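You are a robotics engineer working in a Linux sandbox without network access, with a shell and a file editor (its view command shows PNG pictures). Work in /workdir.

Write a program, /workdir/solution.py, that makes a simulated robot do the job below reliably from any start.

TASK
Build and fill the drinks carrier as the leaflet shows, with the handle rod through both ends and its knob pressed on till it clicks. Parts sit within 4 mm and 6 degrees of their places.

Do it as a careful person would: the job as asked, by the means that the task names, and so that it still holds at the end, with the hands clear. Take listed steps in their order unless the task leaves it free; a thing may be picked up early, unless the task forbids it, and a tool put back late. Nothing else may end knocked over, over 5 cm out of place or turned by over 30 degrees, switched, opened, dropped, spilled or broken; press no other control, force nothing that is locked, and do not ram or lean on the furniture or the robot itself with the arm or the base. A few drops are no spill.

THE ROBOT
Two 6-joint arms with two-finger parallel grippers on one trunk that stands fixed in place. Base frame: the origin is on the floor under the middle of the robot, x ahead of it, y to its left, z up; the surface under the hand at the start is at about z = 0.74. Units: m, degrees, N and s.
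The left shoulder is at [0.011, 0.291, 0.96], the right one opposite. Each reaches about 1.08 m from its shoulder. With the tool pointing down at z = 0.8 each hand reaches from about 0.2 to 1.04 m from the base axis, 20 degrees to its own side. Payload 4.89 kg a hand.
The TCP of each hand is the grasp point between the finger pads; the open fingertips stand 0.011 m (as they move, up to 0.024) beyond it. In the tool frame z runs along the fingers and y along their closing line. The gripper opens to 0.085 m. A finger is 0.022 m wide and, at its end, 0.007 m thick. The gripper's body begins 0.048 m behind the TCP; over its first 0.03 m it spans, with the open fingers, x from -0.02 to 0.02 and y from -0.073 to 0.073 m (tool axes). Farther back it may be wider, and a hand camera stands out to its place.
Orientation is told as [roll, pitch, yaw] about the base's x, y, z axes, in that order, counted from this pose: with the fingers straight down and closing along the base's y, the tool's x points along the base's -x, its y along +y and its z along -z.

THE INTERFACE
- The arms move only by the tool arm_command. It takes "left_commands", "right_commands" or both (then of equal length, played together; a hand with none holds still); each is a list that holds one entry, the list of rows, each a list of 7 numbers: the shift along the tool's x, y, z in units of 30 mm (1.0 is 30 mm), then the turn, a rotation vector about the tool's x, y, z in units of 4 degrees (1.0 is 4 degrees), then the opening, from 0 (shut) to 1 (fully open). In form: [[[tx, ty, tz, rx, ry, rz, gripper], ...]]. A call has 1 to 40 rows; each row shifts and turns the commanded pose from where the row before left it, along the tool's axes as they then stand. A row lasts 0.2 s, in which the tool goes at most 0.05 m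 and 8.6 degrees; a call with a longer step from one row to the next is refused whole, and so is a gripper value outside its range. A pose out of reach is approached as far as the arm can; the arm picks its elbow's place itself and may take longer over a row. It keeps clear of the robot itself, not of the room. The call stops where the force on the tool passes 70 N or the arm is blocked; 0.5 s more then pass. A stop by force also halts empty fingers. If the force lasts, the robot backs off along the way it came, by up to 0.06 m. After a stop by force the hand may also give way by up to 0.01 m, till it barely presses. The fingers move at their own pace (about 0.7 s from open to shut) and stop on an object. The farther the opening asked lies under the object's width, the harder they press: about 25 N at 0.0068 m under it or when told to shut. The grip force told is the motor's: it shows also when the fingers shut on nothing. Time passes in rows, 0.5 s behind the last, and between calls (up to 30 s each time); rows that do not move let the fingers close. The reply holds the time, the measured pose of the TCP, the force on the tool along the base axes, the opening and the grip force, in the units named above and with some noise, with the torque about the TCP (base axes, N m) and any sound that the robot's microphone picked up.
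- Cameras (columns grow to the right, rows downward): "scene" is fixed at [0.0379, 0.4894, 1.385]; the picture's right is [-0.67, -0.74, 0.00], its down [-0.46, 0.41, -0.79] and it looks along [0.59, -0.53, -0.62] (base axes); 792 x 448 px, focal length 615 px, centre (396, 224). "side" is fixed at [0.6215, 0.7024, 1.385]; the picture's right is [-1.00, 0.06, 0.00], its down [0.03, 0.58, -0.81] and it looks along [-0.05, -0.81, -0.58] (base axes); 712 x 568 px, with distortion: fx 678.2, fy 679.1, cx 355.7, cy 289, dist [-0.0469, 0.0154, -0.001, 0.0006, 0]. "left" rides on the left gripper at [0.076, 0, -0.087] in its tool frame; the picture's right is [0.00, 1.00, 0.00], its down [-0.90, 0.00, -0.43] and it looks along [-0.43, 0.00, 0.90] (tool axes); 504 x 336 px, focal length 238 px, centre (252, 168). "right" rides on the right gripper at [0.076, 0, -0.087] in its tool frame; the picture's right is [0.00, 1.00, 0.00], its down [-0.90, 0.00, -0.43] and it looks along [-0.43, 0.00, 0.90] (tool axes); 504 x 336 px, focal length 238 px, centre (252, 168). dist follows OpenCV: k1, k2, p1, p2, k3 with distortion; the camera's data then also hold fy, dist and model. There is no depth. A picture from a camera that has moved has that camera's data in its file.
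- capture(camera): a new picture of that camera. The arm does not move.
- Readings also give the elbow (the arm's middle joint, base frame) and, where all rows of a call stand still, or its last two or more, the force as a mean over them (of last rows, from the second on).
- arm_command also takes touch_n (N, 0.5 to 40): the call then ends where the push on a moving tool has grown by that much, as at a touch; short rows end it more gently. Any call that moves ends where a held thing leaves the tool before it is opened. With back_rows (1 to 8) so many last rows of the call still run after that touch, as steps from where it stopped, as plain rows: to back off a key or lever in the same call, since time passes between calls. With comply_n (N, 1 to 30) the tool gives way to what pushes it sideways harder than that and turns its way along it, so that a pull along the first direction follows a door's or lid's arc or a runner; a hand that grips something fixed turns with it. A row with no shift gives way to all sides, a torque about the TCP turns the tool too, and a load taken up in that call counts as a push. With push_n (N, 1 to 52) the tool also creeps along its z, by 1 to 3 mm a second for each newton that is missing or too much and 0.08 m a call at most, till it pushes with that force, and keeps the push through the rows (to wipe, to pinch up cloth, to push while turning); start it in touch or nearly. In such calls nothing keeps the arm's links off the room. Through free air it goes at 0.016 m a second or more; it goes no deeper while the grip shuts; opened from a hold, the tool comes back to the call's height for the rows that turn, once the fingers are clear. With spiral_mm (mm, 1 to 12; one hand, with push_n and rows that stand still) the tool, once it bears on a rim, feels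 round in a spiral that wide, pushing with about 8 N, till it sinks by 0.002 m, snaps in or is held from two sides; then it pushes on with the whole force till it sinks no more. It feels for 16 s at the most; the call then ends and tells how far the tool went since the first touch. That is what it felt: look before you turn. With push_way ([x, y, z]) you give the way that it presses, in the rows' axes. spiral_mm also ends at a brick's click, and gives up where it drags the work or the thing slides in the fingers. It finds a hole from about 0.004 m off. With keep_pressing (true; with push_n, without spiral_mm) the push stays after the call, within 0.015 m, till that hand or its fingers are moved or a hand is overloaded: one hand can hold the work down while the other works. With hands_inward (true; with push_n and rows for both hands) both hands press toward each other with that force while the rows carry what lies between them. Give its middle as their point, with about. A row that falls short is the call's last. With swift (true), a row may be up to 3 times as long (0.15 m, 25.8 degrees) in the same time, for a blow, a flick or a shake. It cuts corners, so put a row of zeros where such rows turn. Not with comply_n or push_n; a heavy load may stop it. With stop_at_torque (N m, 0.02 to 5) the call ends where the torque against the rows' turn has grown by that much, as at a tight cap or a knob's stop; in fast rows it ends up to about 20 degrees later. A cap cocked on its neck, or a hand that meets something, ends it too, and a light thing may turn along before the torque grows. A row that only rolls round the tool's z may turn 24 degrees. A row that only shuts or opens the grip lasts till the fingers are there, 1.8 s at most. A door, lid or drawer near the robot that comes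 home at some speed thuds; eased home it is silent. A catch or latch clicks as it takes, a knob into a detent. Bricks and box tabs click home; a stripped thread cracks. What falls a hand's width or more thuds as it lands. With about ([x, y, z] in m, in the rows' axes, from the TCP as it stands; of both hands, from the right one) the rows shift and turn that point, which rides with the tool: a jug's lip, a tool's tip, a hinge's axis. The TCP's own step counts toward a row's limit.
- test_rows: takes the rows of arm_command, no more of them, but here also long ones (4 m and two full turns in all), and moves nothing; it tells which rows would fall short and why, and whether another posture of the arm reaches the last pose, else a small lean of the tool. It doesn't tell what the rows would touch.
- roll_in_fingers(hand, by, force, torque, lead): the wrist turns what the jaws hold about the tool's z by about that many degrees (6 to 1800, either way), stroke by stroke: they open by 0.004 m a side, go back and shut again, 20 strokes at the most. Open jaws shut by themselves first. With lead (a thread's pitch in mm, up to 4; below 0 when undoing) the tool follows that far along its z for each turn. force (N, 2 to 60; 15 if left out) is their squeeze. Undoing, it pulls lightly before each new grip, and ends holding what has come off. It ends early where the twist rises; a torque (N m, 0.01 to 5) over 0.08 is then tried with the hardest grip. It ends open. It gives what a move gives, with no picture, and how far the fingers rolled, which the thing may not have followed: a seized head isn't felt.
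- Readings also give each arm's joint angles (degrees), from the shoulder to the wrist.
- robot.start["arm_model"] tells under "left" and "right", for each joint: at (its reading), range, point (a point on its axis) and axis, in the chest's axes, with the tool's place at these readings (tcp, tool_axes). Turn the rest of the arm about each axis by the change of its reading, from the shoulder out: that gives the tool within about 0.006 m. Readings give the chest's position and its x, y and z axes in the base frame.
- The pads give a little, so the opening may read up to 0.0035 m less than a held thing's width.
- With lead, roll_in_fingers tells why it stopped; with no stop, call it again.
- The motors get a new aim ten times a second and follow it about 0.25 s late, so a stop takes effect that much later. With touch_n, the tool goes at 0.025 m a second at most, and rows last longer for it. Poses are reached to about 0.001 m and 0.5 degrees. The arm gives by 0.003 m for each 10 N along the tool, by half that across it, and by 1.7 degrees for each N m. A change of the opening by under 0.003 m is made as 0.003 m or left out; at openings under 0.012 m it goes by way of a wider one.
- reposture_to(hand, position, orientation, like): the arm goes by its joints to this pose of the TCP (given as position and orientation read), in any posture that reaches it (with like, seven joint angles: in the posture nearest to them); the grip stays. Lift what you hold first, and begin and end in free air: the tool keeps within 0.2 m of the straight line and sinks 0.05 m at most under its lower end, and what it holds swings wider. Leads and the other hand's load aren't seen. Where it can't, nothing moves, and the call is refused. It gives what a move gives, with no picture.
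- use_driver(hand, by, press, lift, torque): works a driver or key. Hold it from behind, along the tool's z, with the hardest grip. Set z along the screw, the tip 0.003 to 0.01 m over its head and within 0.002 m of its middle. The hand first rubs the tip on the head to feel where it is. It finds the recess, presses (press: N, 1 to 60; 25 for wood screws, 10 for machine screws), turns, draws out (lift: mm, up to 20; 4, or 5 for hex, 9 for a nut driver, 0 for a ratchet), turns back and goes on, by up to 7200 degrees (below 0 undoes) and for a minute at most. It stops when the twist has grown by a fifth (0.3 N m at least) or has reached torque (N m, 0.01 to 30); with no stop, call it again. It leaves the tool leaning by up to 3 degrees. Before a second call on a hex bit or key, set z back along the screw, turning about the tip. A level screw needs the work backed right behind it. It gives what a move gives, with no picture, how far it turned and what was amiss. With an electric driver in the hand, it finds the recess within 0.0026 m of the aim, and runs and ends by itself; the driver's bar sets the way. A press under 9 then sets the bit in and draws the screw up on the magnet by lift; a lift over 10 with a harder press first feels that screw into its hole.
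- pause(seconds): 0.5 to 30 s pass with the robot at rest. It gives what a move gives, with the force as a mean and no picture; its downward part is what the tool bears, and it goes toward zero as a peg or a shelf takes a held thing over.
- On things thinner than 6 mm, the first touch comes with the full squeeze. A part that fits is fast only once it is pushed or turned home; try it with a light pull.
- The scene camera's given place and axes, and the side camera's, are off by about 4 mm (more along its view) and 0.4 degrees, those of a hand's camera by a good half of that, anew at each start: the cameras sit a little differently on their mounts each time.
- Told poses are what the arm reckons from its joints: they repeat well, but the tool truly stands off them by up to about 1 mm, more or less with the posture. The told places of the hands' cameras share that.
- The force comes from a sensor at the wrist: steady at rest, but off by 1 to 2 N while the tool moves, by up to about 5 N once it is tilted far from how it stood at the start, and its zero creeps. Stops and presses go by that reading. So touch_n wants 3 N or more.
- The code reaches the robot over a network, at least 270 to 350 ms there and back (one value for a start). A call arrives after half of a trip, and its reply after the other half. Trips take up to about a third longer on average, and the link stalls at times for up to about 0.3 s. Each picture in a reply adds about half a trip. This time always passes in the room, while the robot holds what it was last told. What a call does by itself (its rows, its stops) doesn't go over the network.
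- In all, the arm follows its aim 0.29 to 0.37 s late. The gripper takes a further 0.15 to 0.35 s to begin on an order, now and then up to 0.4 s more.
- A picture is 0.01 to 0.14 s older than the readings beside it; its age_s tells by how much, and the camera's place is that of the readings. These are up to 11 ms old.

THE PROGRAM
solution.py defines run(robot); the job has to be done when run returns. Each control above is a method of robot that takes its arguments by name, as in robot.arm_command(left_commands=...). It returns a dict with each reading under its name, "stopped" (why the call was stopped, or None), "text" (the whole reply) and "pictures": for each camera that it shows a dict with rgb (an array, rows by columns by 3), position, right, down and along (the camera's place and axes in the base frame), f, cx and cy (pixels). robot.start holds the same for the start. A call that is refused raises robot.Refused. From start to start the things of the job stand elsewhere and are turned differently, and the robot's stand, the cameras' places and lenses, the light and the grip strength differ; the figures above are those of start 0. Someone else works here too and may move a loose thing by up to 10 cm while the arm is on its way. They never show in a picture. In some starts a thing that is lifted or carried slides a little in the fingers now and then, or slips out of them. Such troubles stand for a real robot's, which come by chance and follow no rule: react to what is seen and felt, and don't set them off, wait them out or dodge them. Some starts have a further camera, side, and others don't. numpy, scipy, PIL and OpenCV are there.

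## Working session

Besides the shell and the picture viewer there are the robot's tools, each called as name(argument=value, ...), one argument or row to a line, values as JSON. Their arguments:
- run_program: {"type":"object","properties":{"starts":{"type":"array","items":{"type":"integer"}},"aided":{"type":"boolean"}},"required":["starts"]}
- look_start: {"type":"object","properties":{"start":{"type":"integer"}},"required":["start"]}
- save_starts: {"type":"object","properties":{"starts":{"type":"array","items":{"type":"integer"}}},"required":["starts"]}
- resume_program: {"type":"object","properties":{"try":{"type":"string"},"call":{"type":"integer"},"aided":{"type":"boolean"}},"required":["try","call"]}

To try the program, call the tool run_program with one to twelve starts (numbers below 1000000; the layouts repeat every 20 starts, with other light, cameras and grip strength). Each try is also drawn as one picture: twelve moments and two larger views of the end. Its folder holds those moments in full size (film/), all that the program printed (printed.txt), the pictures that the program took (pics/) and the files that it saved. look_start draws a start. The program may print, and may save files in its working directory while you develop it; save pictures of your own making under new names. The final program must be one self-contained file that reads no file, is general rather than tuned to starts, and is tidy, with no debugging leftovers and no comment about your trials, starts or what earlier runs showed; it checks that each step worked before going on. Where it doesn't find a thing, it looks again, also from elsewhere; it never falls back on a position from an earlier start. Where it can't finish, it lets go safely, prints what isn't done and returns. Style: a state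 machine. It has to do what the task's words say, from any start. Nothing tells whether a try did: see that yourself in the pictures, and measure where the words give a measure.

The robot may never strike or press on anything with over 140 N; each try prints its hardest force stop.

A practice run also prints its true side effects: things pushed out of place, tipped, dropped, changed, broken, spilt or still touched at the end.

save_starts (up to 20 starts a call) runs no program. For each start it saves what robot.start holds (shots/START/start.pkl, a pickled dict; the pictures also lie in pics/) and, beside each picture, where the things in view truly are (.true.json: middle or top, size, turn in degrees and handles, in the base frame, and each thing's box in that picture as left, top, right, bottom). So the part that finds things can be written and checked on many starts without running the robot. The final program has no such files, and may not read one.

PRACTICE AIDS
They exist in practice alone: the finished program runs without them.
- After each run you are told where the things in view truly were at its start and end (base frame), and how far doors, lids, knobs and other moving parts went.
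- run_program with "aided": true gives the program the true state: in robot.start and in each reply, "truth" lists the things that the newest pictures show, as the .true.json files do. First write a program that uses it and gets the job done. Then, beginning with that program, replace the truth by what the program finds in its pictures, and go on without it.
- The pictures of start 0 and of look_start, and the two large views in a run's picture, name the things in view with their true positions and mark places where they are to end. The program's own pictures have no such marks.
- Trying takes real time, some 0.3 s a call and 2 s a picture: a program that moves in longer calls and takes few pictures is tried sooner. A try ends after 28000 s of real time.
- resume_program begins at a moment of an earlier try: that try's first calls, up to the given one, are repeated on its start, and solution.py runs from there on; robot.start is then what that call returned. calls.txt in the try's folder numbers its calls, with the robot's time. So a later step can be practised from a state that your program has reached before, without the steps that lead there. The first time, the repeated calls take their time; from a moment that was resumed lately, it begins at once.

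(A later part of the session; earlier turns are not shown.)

```bash
cd /workdir; mkdir -p tmp; python3 -c "
import pickle,json,cv2,numpy as np
for s in range(20):
    d=pickle.load(open(f'shots/{s}/start.pkl','rb'))
    T=json.load(open(f'shots/{s}/pics/000_scene.true.json'))['things']
    print(s, d['left_position'],d['left_orientation'],d['right_position'],d['right_orientation'],d['chest position'], d['pictures']['scene']['position'], d['pictures']['scene']['f'],list(d['pictures']))
    for t in T: print('    ',t['name'],t['centre'],t['size'],t['yaw'],t['tilt'],t['foot_top_z'])
" > tmp/all.txt; head -c 29000 tmp/all.txt
python3 -c "
import cv2,numpy as np
ims=[cv2.imread(f'/workdir/shots/{s}/pics/000_scene.png') for s in range(20)]
print([i.shape for i in ims])
"
```

```text
0 [0.5534, 0.0862, 1.1143] [0.0, 0.1, -0.2] [0.6129, -0.4119, 1.0249] [0.0, 0.0, 0.0] [-0.0001, -0.0001, 0.9598] [0.0379 0.4894 1.385 ] 615.4 ['scene', 'right', 'left', 'side']
     drinks carrier [0.595, -0.074, 0.824] [0.158, 0.146, 0.169] 175.0 0 [0.74, 0.909]
     short divider [0.713, -0.336, 0.779] [0.128, 0.006, 0.06] -90.0 0 [0.749, 0.809]
     long divider [0.7, 0.152, 0.779] [0.14, 0.006, 0.06] -93.0 0 [0.749, 0.809]
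     zobo bottle [0.601, 0.235, 0.81] [0.052, 0.052, 0.122] 38.0 0 [0.749, 0.87]
     zobo bottle [0.577, 0.108, 0.81] [0.052, 0.052, 0.122] -137.0 0 [0.749, 0.87]
     kunu bottle [0.585, -0.315, 0.81] [0.052, 0.052, 0.122] 76.0 0 [0.749, 0.87]
     kunu bottle [0.56, -0.424, 0.81] [0.052, 0.052, 0.122] 57.0 0 [0.749, 0.87]
     handle rod [0.489, 0.163, 0.771] [0.028, 0.028, 0.19] -3.0 90 [0.755, 0.787]
     end knob [0.501, -0.306, 0.771] [0.028, 0.028, 0.022] 0.0 90 [0.755, 0.787]
     knob board [0.603, -0.336, 0.753] [0.22, 0.3, 0.025] -90.0 0 [0.74, 0.765]
     handle board [0.591, 0.157, 0.754] [0.22, 0.3, 0.028] -93.0 0 [0.74, 0.768]
1 [0.5078, 0.2363, 1.0828] [0.1, 0.0, -0.2] [0.6297, -0.1989, 1.0694] [0.0, 0.0, 0.0] [0.0002, -0.0001, 0.9601] [0.7018 0.7009 1.5902] 419.0 ['scene', 'right', 'left', 'side']
     drinks carrier [0.546, 0.021, 0.824] [0.158, 0.146, 0.169] 98.0 0 [0.74, 0.909]
     short divider [0.592, -0.205, 0.779] [0.128, 0.006, 0.06] -87.0 0 [0.749, 0.809]
     long divider [0.595, 0.31, 0.779] [0.14, 0.006, 0.06] -90.0 0 [0.749, 0.809]
     zobo bottle [0.441, 0.345, 0.81] [0.052, 0.052, 0.122] 84.0 0 [0.749, 0.87]
     zobo bottle [0.533, 0.261, 0.81] [0.052, 0.052, 0.122] 115.0 0 [0.749, 0.87]
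     kunu bottle [0.489, -0.162, 0.81] [0.052, 0.052, 0.122] -87.0 0 [0.749, 0.87]
     kunu bottle [0.455, -0.239, 0.81] [0.052, 0.052, 0.122] -179.0 0 [0.749, 0.87]
     handle rod [0.384, 0.311, 0.771] [0.028, 0.028, 0.19] 0.0 90 [0.755, 0.787]
     end knob [0.378, -0.186, 0.771] [0.028, 0.028, 0.022] 3.0 90 [0.755, 0.787]
     handle board [0.485, 0.31, 0.754] [0.22, 0.3, 0.028] -90.0 0 [0.74, 0.768]
     knob board [0.482, -0.211, 0.753] [0.22, 0.3, 0.025] -87.0 0 [0.74, 0.765]
     carrier leaflet [0.777, 0.296, 0.873] [0.42, 0.193, 0.265] -97.0 0 [0.74, 1.005]
2 [0.5505, 0.102, 1.0156] [0.0, 0.1, 0.0] [0.5899, -0.3142, 1.0786] [0.0, 0.0, 0.0] [-0.0001, -0.0001, 0.9601] [ 0.2338 -0.5923  1.6676] 496.9 ['scene', 'right', 'left', 'side']
     drinks carrier [0.405, -0.042, 0.824] [0.158, 0.146, 0.169] -107.0 0 [0.74, 0.909]
     short divider [0.481, -0.285, 0.779] [0.128, 0.006, 0.06] -86.0 0 [0.749, 0.809]
     long divider [0.483, 0.223, 0.779] [0.14, 0.006, 0.06] -87.0 0 [0.749, 0.809]
     zobo bottle [0.337, 0.274, 0.81] [0.052, 0.052, 0.122] 60.0 0 [0.749, 0.87]
     zobo bottle [0.4, 0.169, 0.81] [0.052, 0.052, 0.122] 49.0 0 [0.749, 0.87]
     kunu bottle [0.336, -0.256, 0.81] [0.052, 0.052, 0.122] -171.0 0 [0.749, 0.87]
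     kunu bottle [0.347, -0.372, 0.81] [0.052, 0.052, 0.122] -154.0 0 [0.749, 0.87]
     handle rod [0.272, 0.212, 0.771] [0.028, 0.028, 0.19] 3.0 90 [0.755, 0.787]
     end knob [0.267, -0.271, 0.771] [0.028, 0.028, 0.022] 4.0 90 [0.755, 0.787]
     carrier leaflet [0.688, 0.182, 0.873] [0.42, 0.193, 0.265] -85.0 0 [0.74, 1.005]
     handle board [0.373, 0.217, 0.754] [0.22, 0.3, 0.028] -87.0 0 [0.74, 0.768]
     knob board [0.371, -0.293, 0.753] [0.22, 0.3, 0.025] -86.0 0 [0.74, 0.765]
3 [0.531, 0.179, 1.0313] [0.0, 0.0, 0.0] [0.6569, -0.2893, 1.0782] [0.0, 0.0, 0.0] [-0.0, 0.0001, 0.96] [ 0.1685 -0.3984  1.678 ] 544.0 ['scene', 'right', 'left', 'side']
     drinks carrier [0.565, 0.03, 0.824] [0.158, 0.146, 0.169] 120.0 0 [0.74, 0.909]
     short divider [0.633, -0.245, 0.779] [0.128, 0.006, 0.06] -93.0 0 [0.749, 0.809]
     long divider [0.615, 0.268, 0.779] [0.14, 0.006, 0.06] -96.0 0 [0.749, 0.809]
     zobo bottle [0.552, 0.308, 0.81] [0.052, 0.052, 0.122] -18.0 0 [0.749, 0.87]
     zobo bottle [0.511, 0.231, 0.81] [0.052, 0.052, 0.122] -96.0 0 [0.749, 0.87]
     kunu bottle [0.506, -0.202, 0.81] [0.052, 0.052, 0.122] 175.0 0 [0.749, 0.87]
     kunu bottle [0.53, -0.288, 0.81] [0.052, 0.052, 0.122] -93.0 0 [0.749, 0.87]
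     handle rod [0.405, 0.291, 0.771] [0.028, 0.028, 0.19] -6.0 90 [0.755, 0.787]
     end knob [0.423, -0.203, 0.771] [0.028, 0.028, 0.022] -3.0 90 [0.755, 0.787]
     handle board [0.506, 0.279, 0.754] [0.22, 0.3, 0.028] -96.0 0 [0.74, 0.768]
     knob board [0.523, -0.239, 0.753] [0.22, 0.3, 0.025] -93.0 0 [0.74, 0.765]
     carrier leaflet [0.833, 0.249, 0.873] [0.42, 0.193, 0.265] -106.0 0 [0.74, 1.005]
4 [0.6422, 0.3455, 1.097] [0.0, 0.0, 0.1] [0.5523, -0.0968, 1.041] [0.1, 0.0, 0.1] [0.0, -0.0001, 0.9602] [0.1711 0.7414 1.4541] 524.1 ['scene', 'right', 'left', 'side']
     drinks carrier [0.569, 0.092, 0.824] [0.158, 0.146, 0.169] 22.0 0 [0.74, 0.909]
     short divider [0.635, -0.133, 0.779] [0.128, 0.006, 0.06] -87.0 0 [0.749, 0.809]
     long divider [0.649, 0.361, 0.779] [0.14, 0.006, 0.06] -91.0 0 [0.749, 0.809]
     zobo bottle [0.568, 0.432, 0.81] [0.052, 0.052, 0.122] 50.0 0 [0.749, 0.87]
     zobo bottle [0.548, 0.315, 0.81] [0.052, 0.052, 0.122] -91.0 0 [0.749, 0.87]
     kunu bottle [0.487, -0.108, 0.81] [0.052, 0.052, 0.122] -110.0 0 [0.749, 0.87]
     kunu bottle [0.571, -0.206, 0.81] [0.052, 0.052, 0.122] -67.0 0 [0.749, 0.87]
     handle rod [0.438, 0.367, 0.771] [0.028, 0.028, 0.19] -1.0 90 [0.755, 0.787]
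     end knob [0.422, -0.114, 0.771] [0.028, 0.028, 0.022] 3.0 90 [0.755, 0.787]
     knob board [0.525, -0.139, 0.753] [0.22, 0.3, 0.025] -87.0 0 [0.74, 0.765]
     carrier leaflet [0.85, 0.287, 0.873] [0.42, 0.193, 0.265] -92.0 0 [0.74, 1.005]
     handle board [0.539, 0.364, 0.754] [0.22, 0.3, 0.028] -91.0 0 [0.74, 0.768]
5 [0.575, 0.2199, 1.0247] [0.0, 0.0, 0.0] [0.5054, -0.2425, 1.1173] [0.0, 0.1, 0.0] [0.0, -0.0, 0.9602] [ 0.0538 -0.6648  1.467 ] 615.4 ['scene', 'right', 'left', 'side']
     drinks carrier [0.445, -0.085, 0.824] [0.158, 0.146, 0.169] -175.0 0 [0.74, 0.909]
     short divider [0.569, -0.318, 0.779] [0.128, 0.006, 0.06] -96.0 0 [0.749, 0.809]
     long divider [0.525, 0.25, 0.779] [0.14, 0.006, 0.06] -80.0 0 [0.749, 0.809]
     zobo bottle [0.396, 0.285, 0.81] [0.052, 0.052, 0.122] 26.0 0 [0.749, 0.87]
     zobo bottle [0.47, 0.194, 0.81] [0.052, 0.052, 0.122] 119.0 0 [0.749, 0.87]
     kunu bottle [0.451, -0.267, 0.81] [0.052, 0.052, 0.122] 132.0 0 [0.749, 0.87]
     kunu bottle [0.415, -0.351, 0.81] [0.052, 0.052, 0.122] 74.0 0 [0.749, 0.87]
     handle rod [0.316, 0.214, 0.771] [0.028, 0.028, 0.19] 10.0 90 [0.755, 0.787]
     end knob [0.361, -0.264, 0.771] [0.028, 0.028, 0.022] -6.0 90 [0.755, 0.787]
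     carrier leaflet [0.744, 0.158, 0.873] [0.42, 0.193, 0.265] -88.0 0 [0.74, 1.005]
     handle board [0.416, 0.231, 0.754] [0.22, 0.3, 0.028] -80.0 0 [0.74, 0.768]
     knob board [0.459, -0.305, 0.753] [0.22, 0.3, 0.025] -96.0 0 [0.74, 0.765]
6 [0.6441, 0.2818, 1.0837] [0.0, 0.0, 0.0] [0.6281, -0.2294, 1.1003] [0.0, 0.0, 0.0] [0.0001, 0.0001, 0.9601] [0.031  0.6493 1.4011] 535.2 ['scene', 'right', 'left', 'side']
     drinks carrier [0.547, 0.015, 0.824] [0.158, 0.146, 0.169] 113.0 0 [0.74, 0.909]
     short divider [0.595, -0.244, 0.779] [0.128, 0.006, 0.06] -80.0 0 [0.749, 0.809]
     long divider [0.58, 0.277, 0.779] [0.14, 0.006, 0.06] -88.0 0 [0.749, 0.809]
     zobo bottle [0.436, 0.353, 0.81] [0.052, 0.052, 0.122] 111.0 0 [0.749, 0.87]
     zobo bottle [0.509, 0.251, 0.81] [0.052, 0.052, 0.122] -141.0 0 [0.749, 0.87]
     kunu bottle [0.513, -0.214, 0.81] [0.052, 0.052, 0.122] 16.0 0 [0.749, 0.87]
     kunu bottle [0.489, -0.331, 0.81] [0.052, 0.052, 0.122] 10.0 0 [0.749, 0.87]
     handle rod [0.369, 0.269, 0.771] [0.028, 0.028, 0.19] 2.0 90 [0.755, 0.787]
     end knob [0.381, -0.25, 0.771] [0.028, 0.028, 0.022] 10.0 90 [0.755, 0.787]
     carrier leaflet [0.815, 0.185, 0.873] [0.42, 0.193, 0.265] -81.0 0 [0.74, 1.005]
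     handle board [0.47, 0.272, 0.754] [0.22, 0.3, 0.028] -88.0 0 [0.74, 0.768]
     knob board [0.487, -0.262, 0.753] [0.22, 0.3, 0.025] -80.0 0 [0.74, 0.765]
7 [0.5378, 0.2893, 1.0814] [-0.1, 0.0, 0.0] [0.5959, -0.2101, 1.0973] [0.0, 0.0, 0.0] [-0.0, 0.0, 0.96] [-0.0472  1.0751  2.1661] 615.4 ['scene', 'right', 'left', 'side']
     drinks carrier [0.48, 0.031, 0.824] [0.158, 0.146, 0.169] -144.0 0 [0.74, 0.909]
     short divider [0.579, -0.246, 0.779] [0.128, 0.006, 0.06] -96.0 0 [0.749, 0.809]
     long divider [0.583, 0.283, 0.779] [0.14, 0.006, 0.06] -87.0 0 [0.749, 0.809]
     zobo bottle [0.514, 0.35, 0.81] [0.052, 0.052, 0.122] -9.0 0 [0.749, 0.87]
     zobo bottle [0.52, 0.237, 0.81] [0.052, 0.052, 0.122] 114.0 0 [0.749, 0.87]
     kunu bottle [0.447, -0.196, 0.81] [0.052, 0.052, 0.122] -153.0 0 [0.749, 0.87]
     kunu bottle [0.492, -0.32, 0.81] [0.052, 0.052, 0.122] -120.0 0 [0.749, 0.87]
     handle rod [0.373, 0.272, 0.771] [0.028, 0.028, 0.19] 3.0 90 [0.755, 0.787]
     end knob [0.371, -0.195, 0.771] [0.028, 0.028, 0.022] -5.0 90 [0.755, 0.787]
     handle board [0.474, 0.276, 0.754] [0.22, 0.3, 0.028] -87.0 0 [0.74, 0.768]
     carrier leaflet [0.789, 0.252, 0.873] [0.42, 0.193, 0.265] -103.0 0 [0.74, 1.005]
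     knob board [0.47, -0.235, 0.753] [0.22, 0.3, 0.025] -96.0 0 [0.74, 0.765]
8 [0.5161, 0.2188, 1.0834] [0.0, 0.0, 0.1] [0.6507, -0.3232, 1.0559] [0.1, 0.1, 0.1] [0.0001, 0.0001, 0.96] [0.0743 1.0089 1.5854] 615.4 ['scene', 'right', 'left', 'side']
     drinks carrier [0.544, 0.008, 0.824] [0.158, 0.146, 0.169] 0.0 0 [0.74, 0.909]
     short divider [0.611, -0.247, 0.779] [0.128, 0.006, 0.06] -87.0 0 [0.749, 0.809]
     long divider [0.588, 0.277, 0.779] [0.14, 0.006, 0.06] -81.0 0 [0.749, 0.809]
     zobo bottle [0.447, 0.344, 0.81] [0.052, 0.052, 0.122] 177.0 0 [0.749, 0.87]
     zobo bottle [0.466, 0.25, 0.81] [0.052, 0.052, 0.122] -37.0 0 [0.749, 0.87]
     kunu bottle [0.487, -0.206, 0.81] [0.052, 0.052, 0.122] -140.0 0 [0.749, 0.87]
     kunu bottle [0.478, -0.315, 0.81] [0.052, 0.052, 0.122] 29.0 0 [0.749, 0.87]
     handle rod [0.38, 0.243, 0.771] [0.028, 0.028, 0.19] 9.0 90 [0.755, 0.787]
     end knob [0.397, -0.229, 0.771] [0.028, 0.028, 0.022] 4.0 90 [0.755, 0.787]
     handle board [0.48, 0.259, 0.754] [0.22, 0.3, 0.028] -81.0 0 [0.74, 0.768]
     knob board [0.501, -0.254, 0.753] [0.22, 0.3, 0.025] -87.0 0 [0.74, 0.765]
     carrier leaflet [0.798, 0.219, 0.873] [0.42, 0.193, 0.265] -85.0 0 [0.74, 1.005]
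9 [0.6048, 0.1068, 1.0378] [-0.1, 0.0, 0.0] [0.623, -0.4793, 1.0263] [0.0, 0.0, 0.0] [0.0, -0.0, 0.9601] [0.0172 0.8102 2.2862] 615.4 ['scene', 'right', 'left', 'side']
     drinks carrier [0.53, -0.094, 0.824] [0.158, 0.146, 0.169] 179.0 0 [0.74, 0.909]
     short divider [0.61, -0.334, 0.779] [0.128, 0.006, 0.06] -84.0 0 [0.749, 0.809]
     long divider [0.565, 0.163, 0.779] [0.14, 0.006, 0.06] -87.0 0 [0.749, 0.809]
     zobo bottle [0.497, 0.219, 0.81] [0.052, 0.052, 0.122] 164.0 0 [0.749, 0.87]
     zobo bottle [0.483, 0.126, 0.81] [0.052, 0.052, 0.122] 80.0 0 [0.749, 0.87]
     kunu bottle [0.506, -0.296, 0.81] [0.052, 0.052, 0.122] -84.0 0 [0.749, 0.87]
     kunu bottle [0.52, -0.428, 0.81] [0.052, 0.052, 0.122] 119.0 0 [0.749, 0.87]
     handle rod [0.354, 0.152, 0.771] [0.028, 0.028, 0.19] 3.0 90 [0.755, 0.787]
     end knob [0.396, -0.325, 0.771] [0.028, 0.028, 0.022] 6.0 90 [0.755, 0.787]
     carrier leaflet [0.841, 0.106, 0.873] [0.42, 0.193, 0.265] -102.0 0 [0.74, 1.005]
     handle board [0.455, 0.157, 0.754] [0.22, 0.3, 0.028] -87.0 0 [0.74, 0.768]
     knob board [0.5, -0.345, 0.753] [0.22, 0.3, 0.025] -84.0 0 [0.74, 0.765]
10 [0.5839, 0.2462, 1.0925] [0.0, 0.0, 0.0] [0.5671, -0.2783, 1.0424] [0.0, 0.0, 0.0] [0.0, 0.0, 0.9599] [ 0.8386 -0.4447  1.6614] 492.5 ['scene', 'right', 'left', 'side']
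     drinks carrier [0.555, 0.014, 0.824] [0.158, 0.146, 0.169] -51.0 0 [0.74, 0.909]
     short divider [0.682, -0.241, 0.779] [0.128, 0.006, 0.06] -91.0 0 [0.749, 0.809]
     long divider [0.653, 0.266, 0.779] [0.14, 0.006, 0.06] -87.0 0 [0.749, 0.809]
     zobo bottle [0.538, 0.329, 0.81] [0.052, 0.052, 0.122] -165.0 0 [0.749, 0.87]
     zobo bottle [0.507, 0.23, 0.81] [0.052, 0.052, 0.122] 121.0 0 [0.749, 0.87]
     kunu bottle [0.57, -0.212, 0.81] [0.052, 0.052, 0.122] -105.0 0 [0.749, 0.87]
     kunu bottle [0.538, -0.332, 0.81] [0.052, 0.052, 0.122] -153.0 0 [0.749, 0.87]
     handle rod [0.443, 0.254, 0.771] [0.028, 0.028, 0.19] 3.0 90 [0.755, 0.787]
     end knob [0.47, -0.208, 0.771] [0.028, 0.028, 0.022] 0.0 90 [0.755, 0.787]
     knob board [0.572, -0.24, 0.753] [0.22, 0.3, 0.025] -91.0 0 [0.74, 0.765]
     handle board [0.544, 0.259, 0.754] [0.22, 0.3, 0.028] -87.0 0 [0.74, 0.768]
     carrier leaflet [0.866, 0.167, 0.873] [0.42, 0.193, 0.265] -81.0 0 [0.74, 1.005]
11 [0.5125, 0.384, 1.0361] [0.0, 0.0, 0.0] [0.5416, -0.1445, 1.0595] [0.0, 0.0, 0.0] [0.0, 0.0001, 0.96] [-0.003   0.7607  1.3715] 562.2 ['scene', 'right', 'left', 'side']
     drinks carrier [0.523, 0.123, 0.824] [0.158, 0.146, 0.169] 39.0 0 [0.74, 0.909]
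     short divider [0.595, -0.14, 0.779] [0.128, 0.006, 0.06] -90.0 0 [0.749, 0.809]
     long divider [0.591, 0.36, 0.779] [0.14, 0.006, 0.06] -91.0 0 [0.749, 0.809]
     zobo bottle [0.481, 0.446, 0.81] [0.052, 0.052, 0.122] -34.0 0 [0.749, 0.87]
     zobo bottle [0.439, 0.335, 0.81] [0.052, 0.052, 0.122] 79.0 0 [0.749, 0.87]
     kunu bottle [0.509, -0.131, 0.81] [0.052, 0.052, 0.122] 76.0 0 [0.749, 0.87]
     kunu bottle [0.454, -0.217, 0.81] [0.052, 0.052, 0.122] 27.0 0 [0.749, 0.87]
     handle rod [0.38, 0.366, 0.771] [0.028, 0.028, 0.19] -1.0 90 [0.755, 0.787]
     end knob [0.383, -0.11, 0.771] [0.028, 0.028, 0.022] 0.0 90 [0.755, 0.787]
     handle board [0.481, 0.362, 0.754] [0.22, 0.3, 0.028] -91.0 0 [0.74, 0.768]
     knob board [0.485, -0.14, 0.753] [0.22, 0.3, 0.025] -90.0 0 [0.74, 0.765]
     carrier leaflet [0.792, 0.282, 0.873] [0.42, 0.193, 0.265] -92.0 0 [0.74, 1.005]
12 [0.5398, 0.3881, 1.0303] [0.0, 0.1, 0.2] [0.557, -0.0576, 1.0681] [0.0, 0.0, 0.1] [-0.0, 0.0001, 0.9601] [0.1101 0.7645 1.4238] 560.3 ['scene', 'right', 'left', 'side']
     drinks carrier [0.491, 0.117, 0.824] [0.158, 0.146, 0.169] -91.0 0 [0.74, 0.909]
     short divider [0.59, -0.141, 0.779] [0.128, 0.006, 0.06] -87.0 0 [0.749, 0.809]
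     long divider [0.584, 0.363, 0.779] [0.14, 0.006, 0.06] -90.0 0 [0.749, 0.809]
     zobo bottle [0.442, 0.373, 0.81] [0.052, 0.052, 0.122] -140.0 0 [0.749, 0.87]
     zobo bottle [0.522, 0.329, 0.81] [0.052, 0.052, 0.122] 176.0 0 [0.749, 0.87]
     kunu bottle [0.52, -0.097, 0.81] [0.052, 0.052, 0.122] 129.0 0 [0.749, 0.87]
     kunu bottle [0.522, -0.189, 0.81] [0.052, 0.052, 0.122] -110.0 0 [0.749, 0.87]
     handle rod [0.373, 0.365, 0.771] [0.028, 0.028, 0.19] 0.0 90 [0.755, 0.787]
     end knob [0.376, -0.122, 0.771] [0.028, 0.028, 0.022] 3.0 90 [0.755, 0.787]
     handle board [0.474, 0.364, 0.754] [0.22, 0.3, 0.028] -90.0 0 [0.74, 0.768]
     carrier leaflet [0.77, 0.331, 0.873] [0.42, 0.193, 0.265] -83.0 0 [0.74, 1.005]
     knob board [0.48, -0.146, 0.753] [0.22, 0.3, 0.025] -87.0 0 [0.74, 0.765]
13 [0.5867, 0.2647, 1.0454] [0.0, 0.0, 0.0] [0.6088, -0.2155, 1.0175] [0.0, 0.0, 0.0] [-0.0001, 0.0001, 0.9598] [0.2842 0.7821 1.4781] 615.4 ['scene', 'right', 'left', 'side']
     drinks carrier [0.568, 0.066, 0.824] [0.158, 0.146, 0.169] 98.0 0 [0.74, 0.909]
     short divider [0.67, -0.188, 0.779] [0.128, 0.006, 0.06] -88.0 0 [0.749, 0.809]
     long divider [0.648, 0.302, 0.779] [0.14, 0.006, 0.06] -92.0 0 [0.749, 0.809]
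     zobo bottle [0.523, 0.394, 0.81] [0.052, 0.052, 0.122] 177.0 0 [0.749, 0.87]
     zobo bottle [0.502, 0.27, 0.81] [0.052, 0.052, 0.122] -158.0 0 [0.749, 0.87]
     kunu bottle [0.555, -0.161, 0.81] [0.052, 0.052, 0.122] -154.0 0 [0.749, 0.87]
     kunu bottle [0.512, -0.247, 0.81] [0.052, 0.052, 0.122] -60.0 0 [0.749, 0.87]
     handle rod [0.437, 0.309, 0.771] [0.028, 0.028, 0.19] -2.0 90 [0.755, 0.787]
     end knob [0.456, -0.166, 0.771] [0.028, 0.028, 0.022] 3.0 90 [0.755, 0.787]
     knob board [0.56, -0.192, 0.753] [0.22, 0.3, 0.025] -88.0 0 [0.74, 0.765]
     handle board [0.538, 0.305, 0.754] [0.22, 0.3, 0.028] -92.0 0 [0.74, 0.768]
     carrier leaflet [0.891, 0.255, 0.873] [0.42, 0.193, 0.265] -95.0 0 [0.74, 1.005]
14 [0.5443, 0.3464, 1.044] [0.0, 0.0, 0.1] [0.6084, -0.1063, 1.0171] [0.0, 0.0, 0.0] [0.0001, 0.0, 0.9598] [0.0485 0.7643 1.3953] 523.8 ['scene', 'right', 'left', 'side']
     drinks carrier [0.485, 0.132, 0.824] [0.158, 0.146, 0.169] -95.0 0 [0.74, 0.909]
     short divider [0.596, -0.169, 0.779] [0.128, 0.006, 0.06] -105.0 0 [0.749, 0.809]
     long divider [0.595, 0.36, 0.779] [0.14, 0.006, 0.06] -90.0 0 [0.749, 0.809]
     zobo bottle [0.478, 0.431, 0.81] [0.052, 0.052, 0.122] 113.0 0 [0.749, 0.87]
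     zobo bottle [0.533, 0.353, 0.81] [0.052, 0.052, 0.122] 77.0 0 [0.749, 0.87]
     kunu bottle [0.478, -0.118, 0.81] [0.052, 0.052, 0.122] -50.0 0 [0.749, 0.87]
     kunu bottle [0.494, -0.22, 0.81] [0.052, 0.052, 0.122] 78.0 0 [0.749, 0.87]
     handle rod [0.384, 0.361, 0.771] [0.028, 0.028, 0.19] 0.0 90 [0.755, 0.787]
     end knob [0.399, -0.085, 0.771] [0.028, 0.028, 0.022] -15.0 90 [0.755, 0.787]
     knob board [0.49, -0.141, 0.753] [0.22, 0.3, 0.025] -105.0 0 [0.74, 0.765]
     handle board [0.485, 0.36, 0.754] [0.22, 0.3, 0.028] -90.0 0 [0.74, 0.768]
     carrier leaflet [0.764, 0.298, 0.873] [0.42, 0.193, 0.265] -94.0 0 [0.74, 1.005]
15 [0.6195, 0.2256, 1.021] [0.0, 0.0, 0.0] [0.5399, -0.1508, 1.0656] [0.0, 0.0, -0.1] [0.0, -0.0001, 0.96] [0.1634 0.7541 1.4609] 565.0 ['scene', 'right', 'left', 'side']
     drinks carrier [0.434, 0.015, 0.824] [0.158, 0.146, 0.169] 2.0 0 [0.74, 0.909]
     short divider [0.58, -0.204, 0.779] [0.128, 0.006, 0.06] -86.0 0 [0.749, 0.809]
     long divider [0.535, 0.288, 0.779] [0.14, 0.006, 0.06] -100.0 0 [0.749, 0.809]
     zobo bottle [0.431, 0.4, 0.81] [0.052, 0.052, 0.122] -84.0 0 [0.749, 0.87]
     zobo bottle [0.457, 0.265, 0.81] [0.052, 0.052, 0.122] 42.0 0 [0.749, 0.87]
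     kunu bottle [0.476, -0.164, 0.81] [0.052, 0.052, 0.122] -86.0 0 [0.749, 0.87]
     kunu bottle [0.431, -0.265, 0.81] [0.052, 0.052, 0.122] 149.0 0 [0.749, 0.87]
     handle rod [0.327, 0.327, 0.771] [0.028, 0.028, 0.19] -10.0 90 [0.755, 0.787]
     end knob [0.366, -0.19, 0.771] [0.028, 0.028, 0.022] 4.0 90 [0.755, 0.787]
     carrier leaflet [0.773, 0.283, 0.873] [0.42, 0.193, 0.265] -76.0 0 [0.74, 1.005]
     knob board [0.47, -0.212, 0.753] [0.22, 0.3, 0.025] -86.0 0 [0.74, 0.765]
     handle board [0.427, 0.308, 0.754] [0.22, 0.3, 0.028] -100.0 0 [0.74, 0.768]
16 [0.5625, 0.2547, 1.0871] [0.0, 0.0, 0.1] [0.5977, -0.2223, 1.0516] [0.0, 0.0, 0.0] [0.0, -0.0001, 0.9599] [-0.0799  0.988   1.57  ] 615.4 ['scene', 'right', 'left', 'side']
     drinks carrier [0.493, -0.009, 0.824] [0.158, 0.146, 0.169] 66.0 0 [0.74, 0.909]
     short divider [0.554, -0.253, 0.779] [0.128, 0.006, 0.06] -83.0 0 [0.749, 0.809]
     long divider [0.546, 0.274, 0.779] [0.14, 0.006, 0.06] -90.0 0 [0.749, 0.809]
     zobo bottle [0.48, 0.306, 0.81] [0.052, 0.052, 0.122] -139.0 0 [0.749, 0.87]
     zobo bottle [0.446, 0.227, 0.81] [0.052, 0.052, 0.122] -90.0 0 [0.749, 0.87]
     kunu bottle [0.449, -0.217, 0.81] [0.052, 0.052, 0.122] -83.0 0 [0.749, 0.87]
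     kunu bottle [0.462, -0.283, 0.81] [0.052, 0.052, 0.122] 91.0 0 [0.749, 0.87]
     handle rod [0.335, 0.277, 0.771] [0.028, 0.028, 0.19] 0.0 90 [0.755, 0.787]
     end knob [0.34, -0.249, 0.771] [0.028, 0.028, 0.022] 7.0 90 [0.755, 0.787]
     knob board [0.445, -0.266, 0.753] [0.22, 0.3, 0.025] -83.0 0 [0.74, 0.765]
     carrier leaflet [0.785, 0.208, 0.873] [0.42, 0.193, 0.265] -103.0 0 [0.74, 1.005]
     handle board [0.436, 0.275, 0.754] [0.22, 0.3, 0.028] -90.0 0 [0.74, 0.768]
17 [0.6626, 0.4439, 1.1014] [0.0, 0.0, 0.0] [0.5317, -0.1779, 1.0978] [0.0, 0.0, 0.0] [-0.0001, -0.0, 0.96] [0.2282 0.7622 1.5256] 615.4 ['scene', 'right', 'left', 'side']
     drinks carrier [0.529, 0.089, 0.824] [0.158, 0.146, 0.169] -11.0 0 [0.74, 0.909]
     short divider [0.57, -0.171, 0.779] [0.128, 0.006, 0.06] -98.0 0 [0.749, 0.809]
     long divider [0.611, 0.344, 0.779] [0.14, 0.006, 0.06] -99.0 0 [0.749, 0.809]
     zobo bottle [0.516, 0.44, 0.81] [0.052, 0.052, 0.122] 5.0 0 [0.749, 0.87]
     zobo bottle [0.505, 0.312, 0.81] [0.052, 0.052, 0.122] -99.0 0 [0.749, 0.87]
     kunu bottle [0.477, -0.11, 0.81] [0.052, 0.052, 0.122] -98.0 0 [0.749, 0.87]
     kunu bottle [0.474, -0.233, 0.81] [0.052, 0.052, 0.122] 136.0 0 [0.749, 0.87]
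     handle rod [0.402, 0.377, 0.771] [0.028, 0.028, 0.19] -9.0 90 [0.755, 0.787]
     end knob [0.363, -0.113, 0.771] [0.028, 0.028, 0.022] -7.0 90 [0.755, 0.787]
     carrier leaflet [0.843, 0.344, 0.873] [0.42, 0.193, 0.265] -79.0 0 [0.74, 1.005]
     knob board [0.461, -0.157, 0.753] [0.22, 0.3, 0.025] -98.0 0 [0.74, 0.765]
     handle board [0.502, 0.361, 0.754] [0.22, 0.3, 0.028] -99.0 0 [0.74, 0.768]
18 [0.5938, 0.1677, 1.0386] [0.0, 0.1, -0.2] [0.5854, -0.4973, 1.0589] [0.0, -0.1, 0.1] [0.0, -0.0, 0.96] [0.3549 0.6829 1.4626] 615.4 ['scene', 'right', 'left', 'side']
     drinks carrier [0.483, -0.093, 0.824] [0.158, 0.146, 0.169] -68.0 0 [0.74, 0.909]
     short divider [0.523, -0.355, 0.779] [0.128, 0.006, 0.06] -98.0 0 [0.749, 0.809]
     long divider [0.56, 0.187, 0.779] [0.14, 0.006, 0.06] -80.0 0 [0.749, 0.809]
     zobo bottle [0.42, 0.24, 0.81] [0.052, 0.052, 0.122] 165.0 0 [0.749, 0.87]
     zobo bottle [0.423, 0.139, 0.81] [0.052, 0.052, 0.122] -164.0 0 [0.749, 0.87]
     kunu bottle [0.46, -0.313, 0.81] [0.052, 0.052, 0.122] -102.0 0 [0.749, 0.87]
     kunu bottle [0.391, -0.421, 0.81] [0.052, 0.052, 0.122] -39.0 0 [0.749, 0.87]
     handle rod [0.352, 0.15, 0.771] [0.028, 0.028, 0.19] 10.0 90 [0.755, 0.787]
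     end knob [0.317, -0.297, 0.771] [0.028, 0.028, 0.022] -7.0 90 [0.755, 0.787]
     carrier leaflet [0.794, 0.115, 0.873] [0.42, 0.193, 0.265] -92.0 0 [0.74, 1.005]
     handle board [0.452, 0.167, 0.754] [0.22, 0.3, 0.028] -80.0 0 [0.74, 0.768]
     knob board [0.414, -0.34, 0.753] [0.22, 0.3, 0.025] -98.0 0 [0.74, 0.765]
19 [0.5394, 0.1522, 1.0333] [-0.1, 0.0, 0.1] [0.5212, -0.4146, 1.1173] [0.0, 0.0, 0.0] [-0.0001, -0.0001, 0.9599] [ 0.0198 -0.3666  1.6775] 546.5 ['scene', 'right', 'left', 'side']
     drinks carrier [0.518, -0.101, 0.824] [0.158, 0.146, 0.169] 121.0 0 [0.74, 0.909]
     short divider [0.645, -0.34, 0.779] [0.128, 0.006, 0.06] -90.0 0 [0.749, 0.809]
     long divider [0.649, 0.155, 0.779] [0.14, 0.006, 0.06] -91.0 0 [0.749, 0.809]
     zobo bottle [0.543, 0.246, 0.81] [0.052, 0.052, 0.122] 70.0 0 [0.749, 0.87]
     zobo bottle [0.506, 0.139, 0.81] [0.052, 0.052, 0.122] 101.0 0 [0.749, 0.87]
     kunu bottle [0.56, -0.299, 0.81] [0.052, 0.052, 0.122] 17.0 0 [0.749, 0.87]
     kunu bottle [0.497, -0.39, 0.81] [0.052, 0.052, 0.122] 38.0 0 [0.749, 0.87]
     handle rod [0.438, 0.159, 0.771] [0.028, 0.028, 0.19] -1.0 90 [0.755, 0.787]
     end knob [0.433, -0.31, 0.771] [0.028, 0.028, 0.022] 0.0 90 [0.755, 0.787]
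     handle board [0.539, 0.157, 0.754] [0.22, 0.3, 0.028] -91.0 0 [0.74, 0.768]
     carrier leaflet [0.863, 0.152, 0.873] [0.42, 0.193, 0.265] -107.0 0 [0.74, 1.005]
     knob board [0.535, -0.34, 0.753] [0.22, 0.3, 0.025] -90.0 0 [0.74, 0.765]
[(448, 792, 3), (448, 792, 3), (448, 792, 3), (448, 792, 3), (448, 792, 3), (448, 792, 3), (448, 792, 3), (448, 792, 3), (448, 792, 3), (448, 792, 3), (448, 792, 3), (448, 792, 3), (448, 792, 3), (448, 792, 3), (448, 792, 3), (448, 792, 3), (448, 792, 3), (448, 792, 3), (448, 792, 3), (448, 792, 3)]
```

```bash
cd /workdir; python3 -c "
import cv2,numpy as np
ims=[cv2.imread(f'/workdir/shots/{s}/pics/000_scene.png') for s in range(20)]
for k in range(2):
    sub=[cv2.resize(i,(660,373),interpolation=cv2.INTER_AREA) for i in ims[k*10:k*10+10]]
    for j,i in enumerate(sub): cv2.putText(i,str(k*10+j),(5,25),0,0.9,(0,0,255),2)
    sub+= [np.zeros_like(sub[0])]*2
    cv2.imwrite(f'tmp/scenes{k}.jpg',np.vstack([np.hstack(sub[r*3:r*3+3]) for r in range(4)]),[1,90])
i=ims[0][0:300,40:360]
cv2.imwrite('tmp/leaf0.png',cv2.resize(i,None,fx=4,fy=4,interpolation=cv2.INTER_CUBIC))
"
```

```text
(no output)
```

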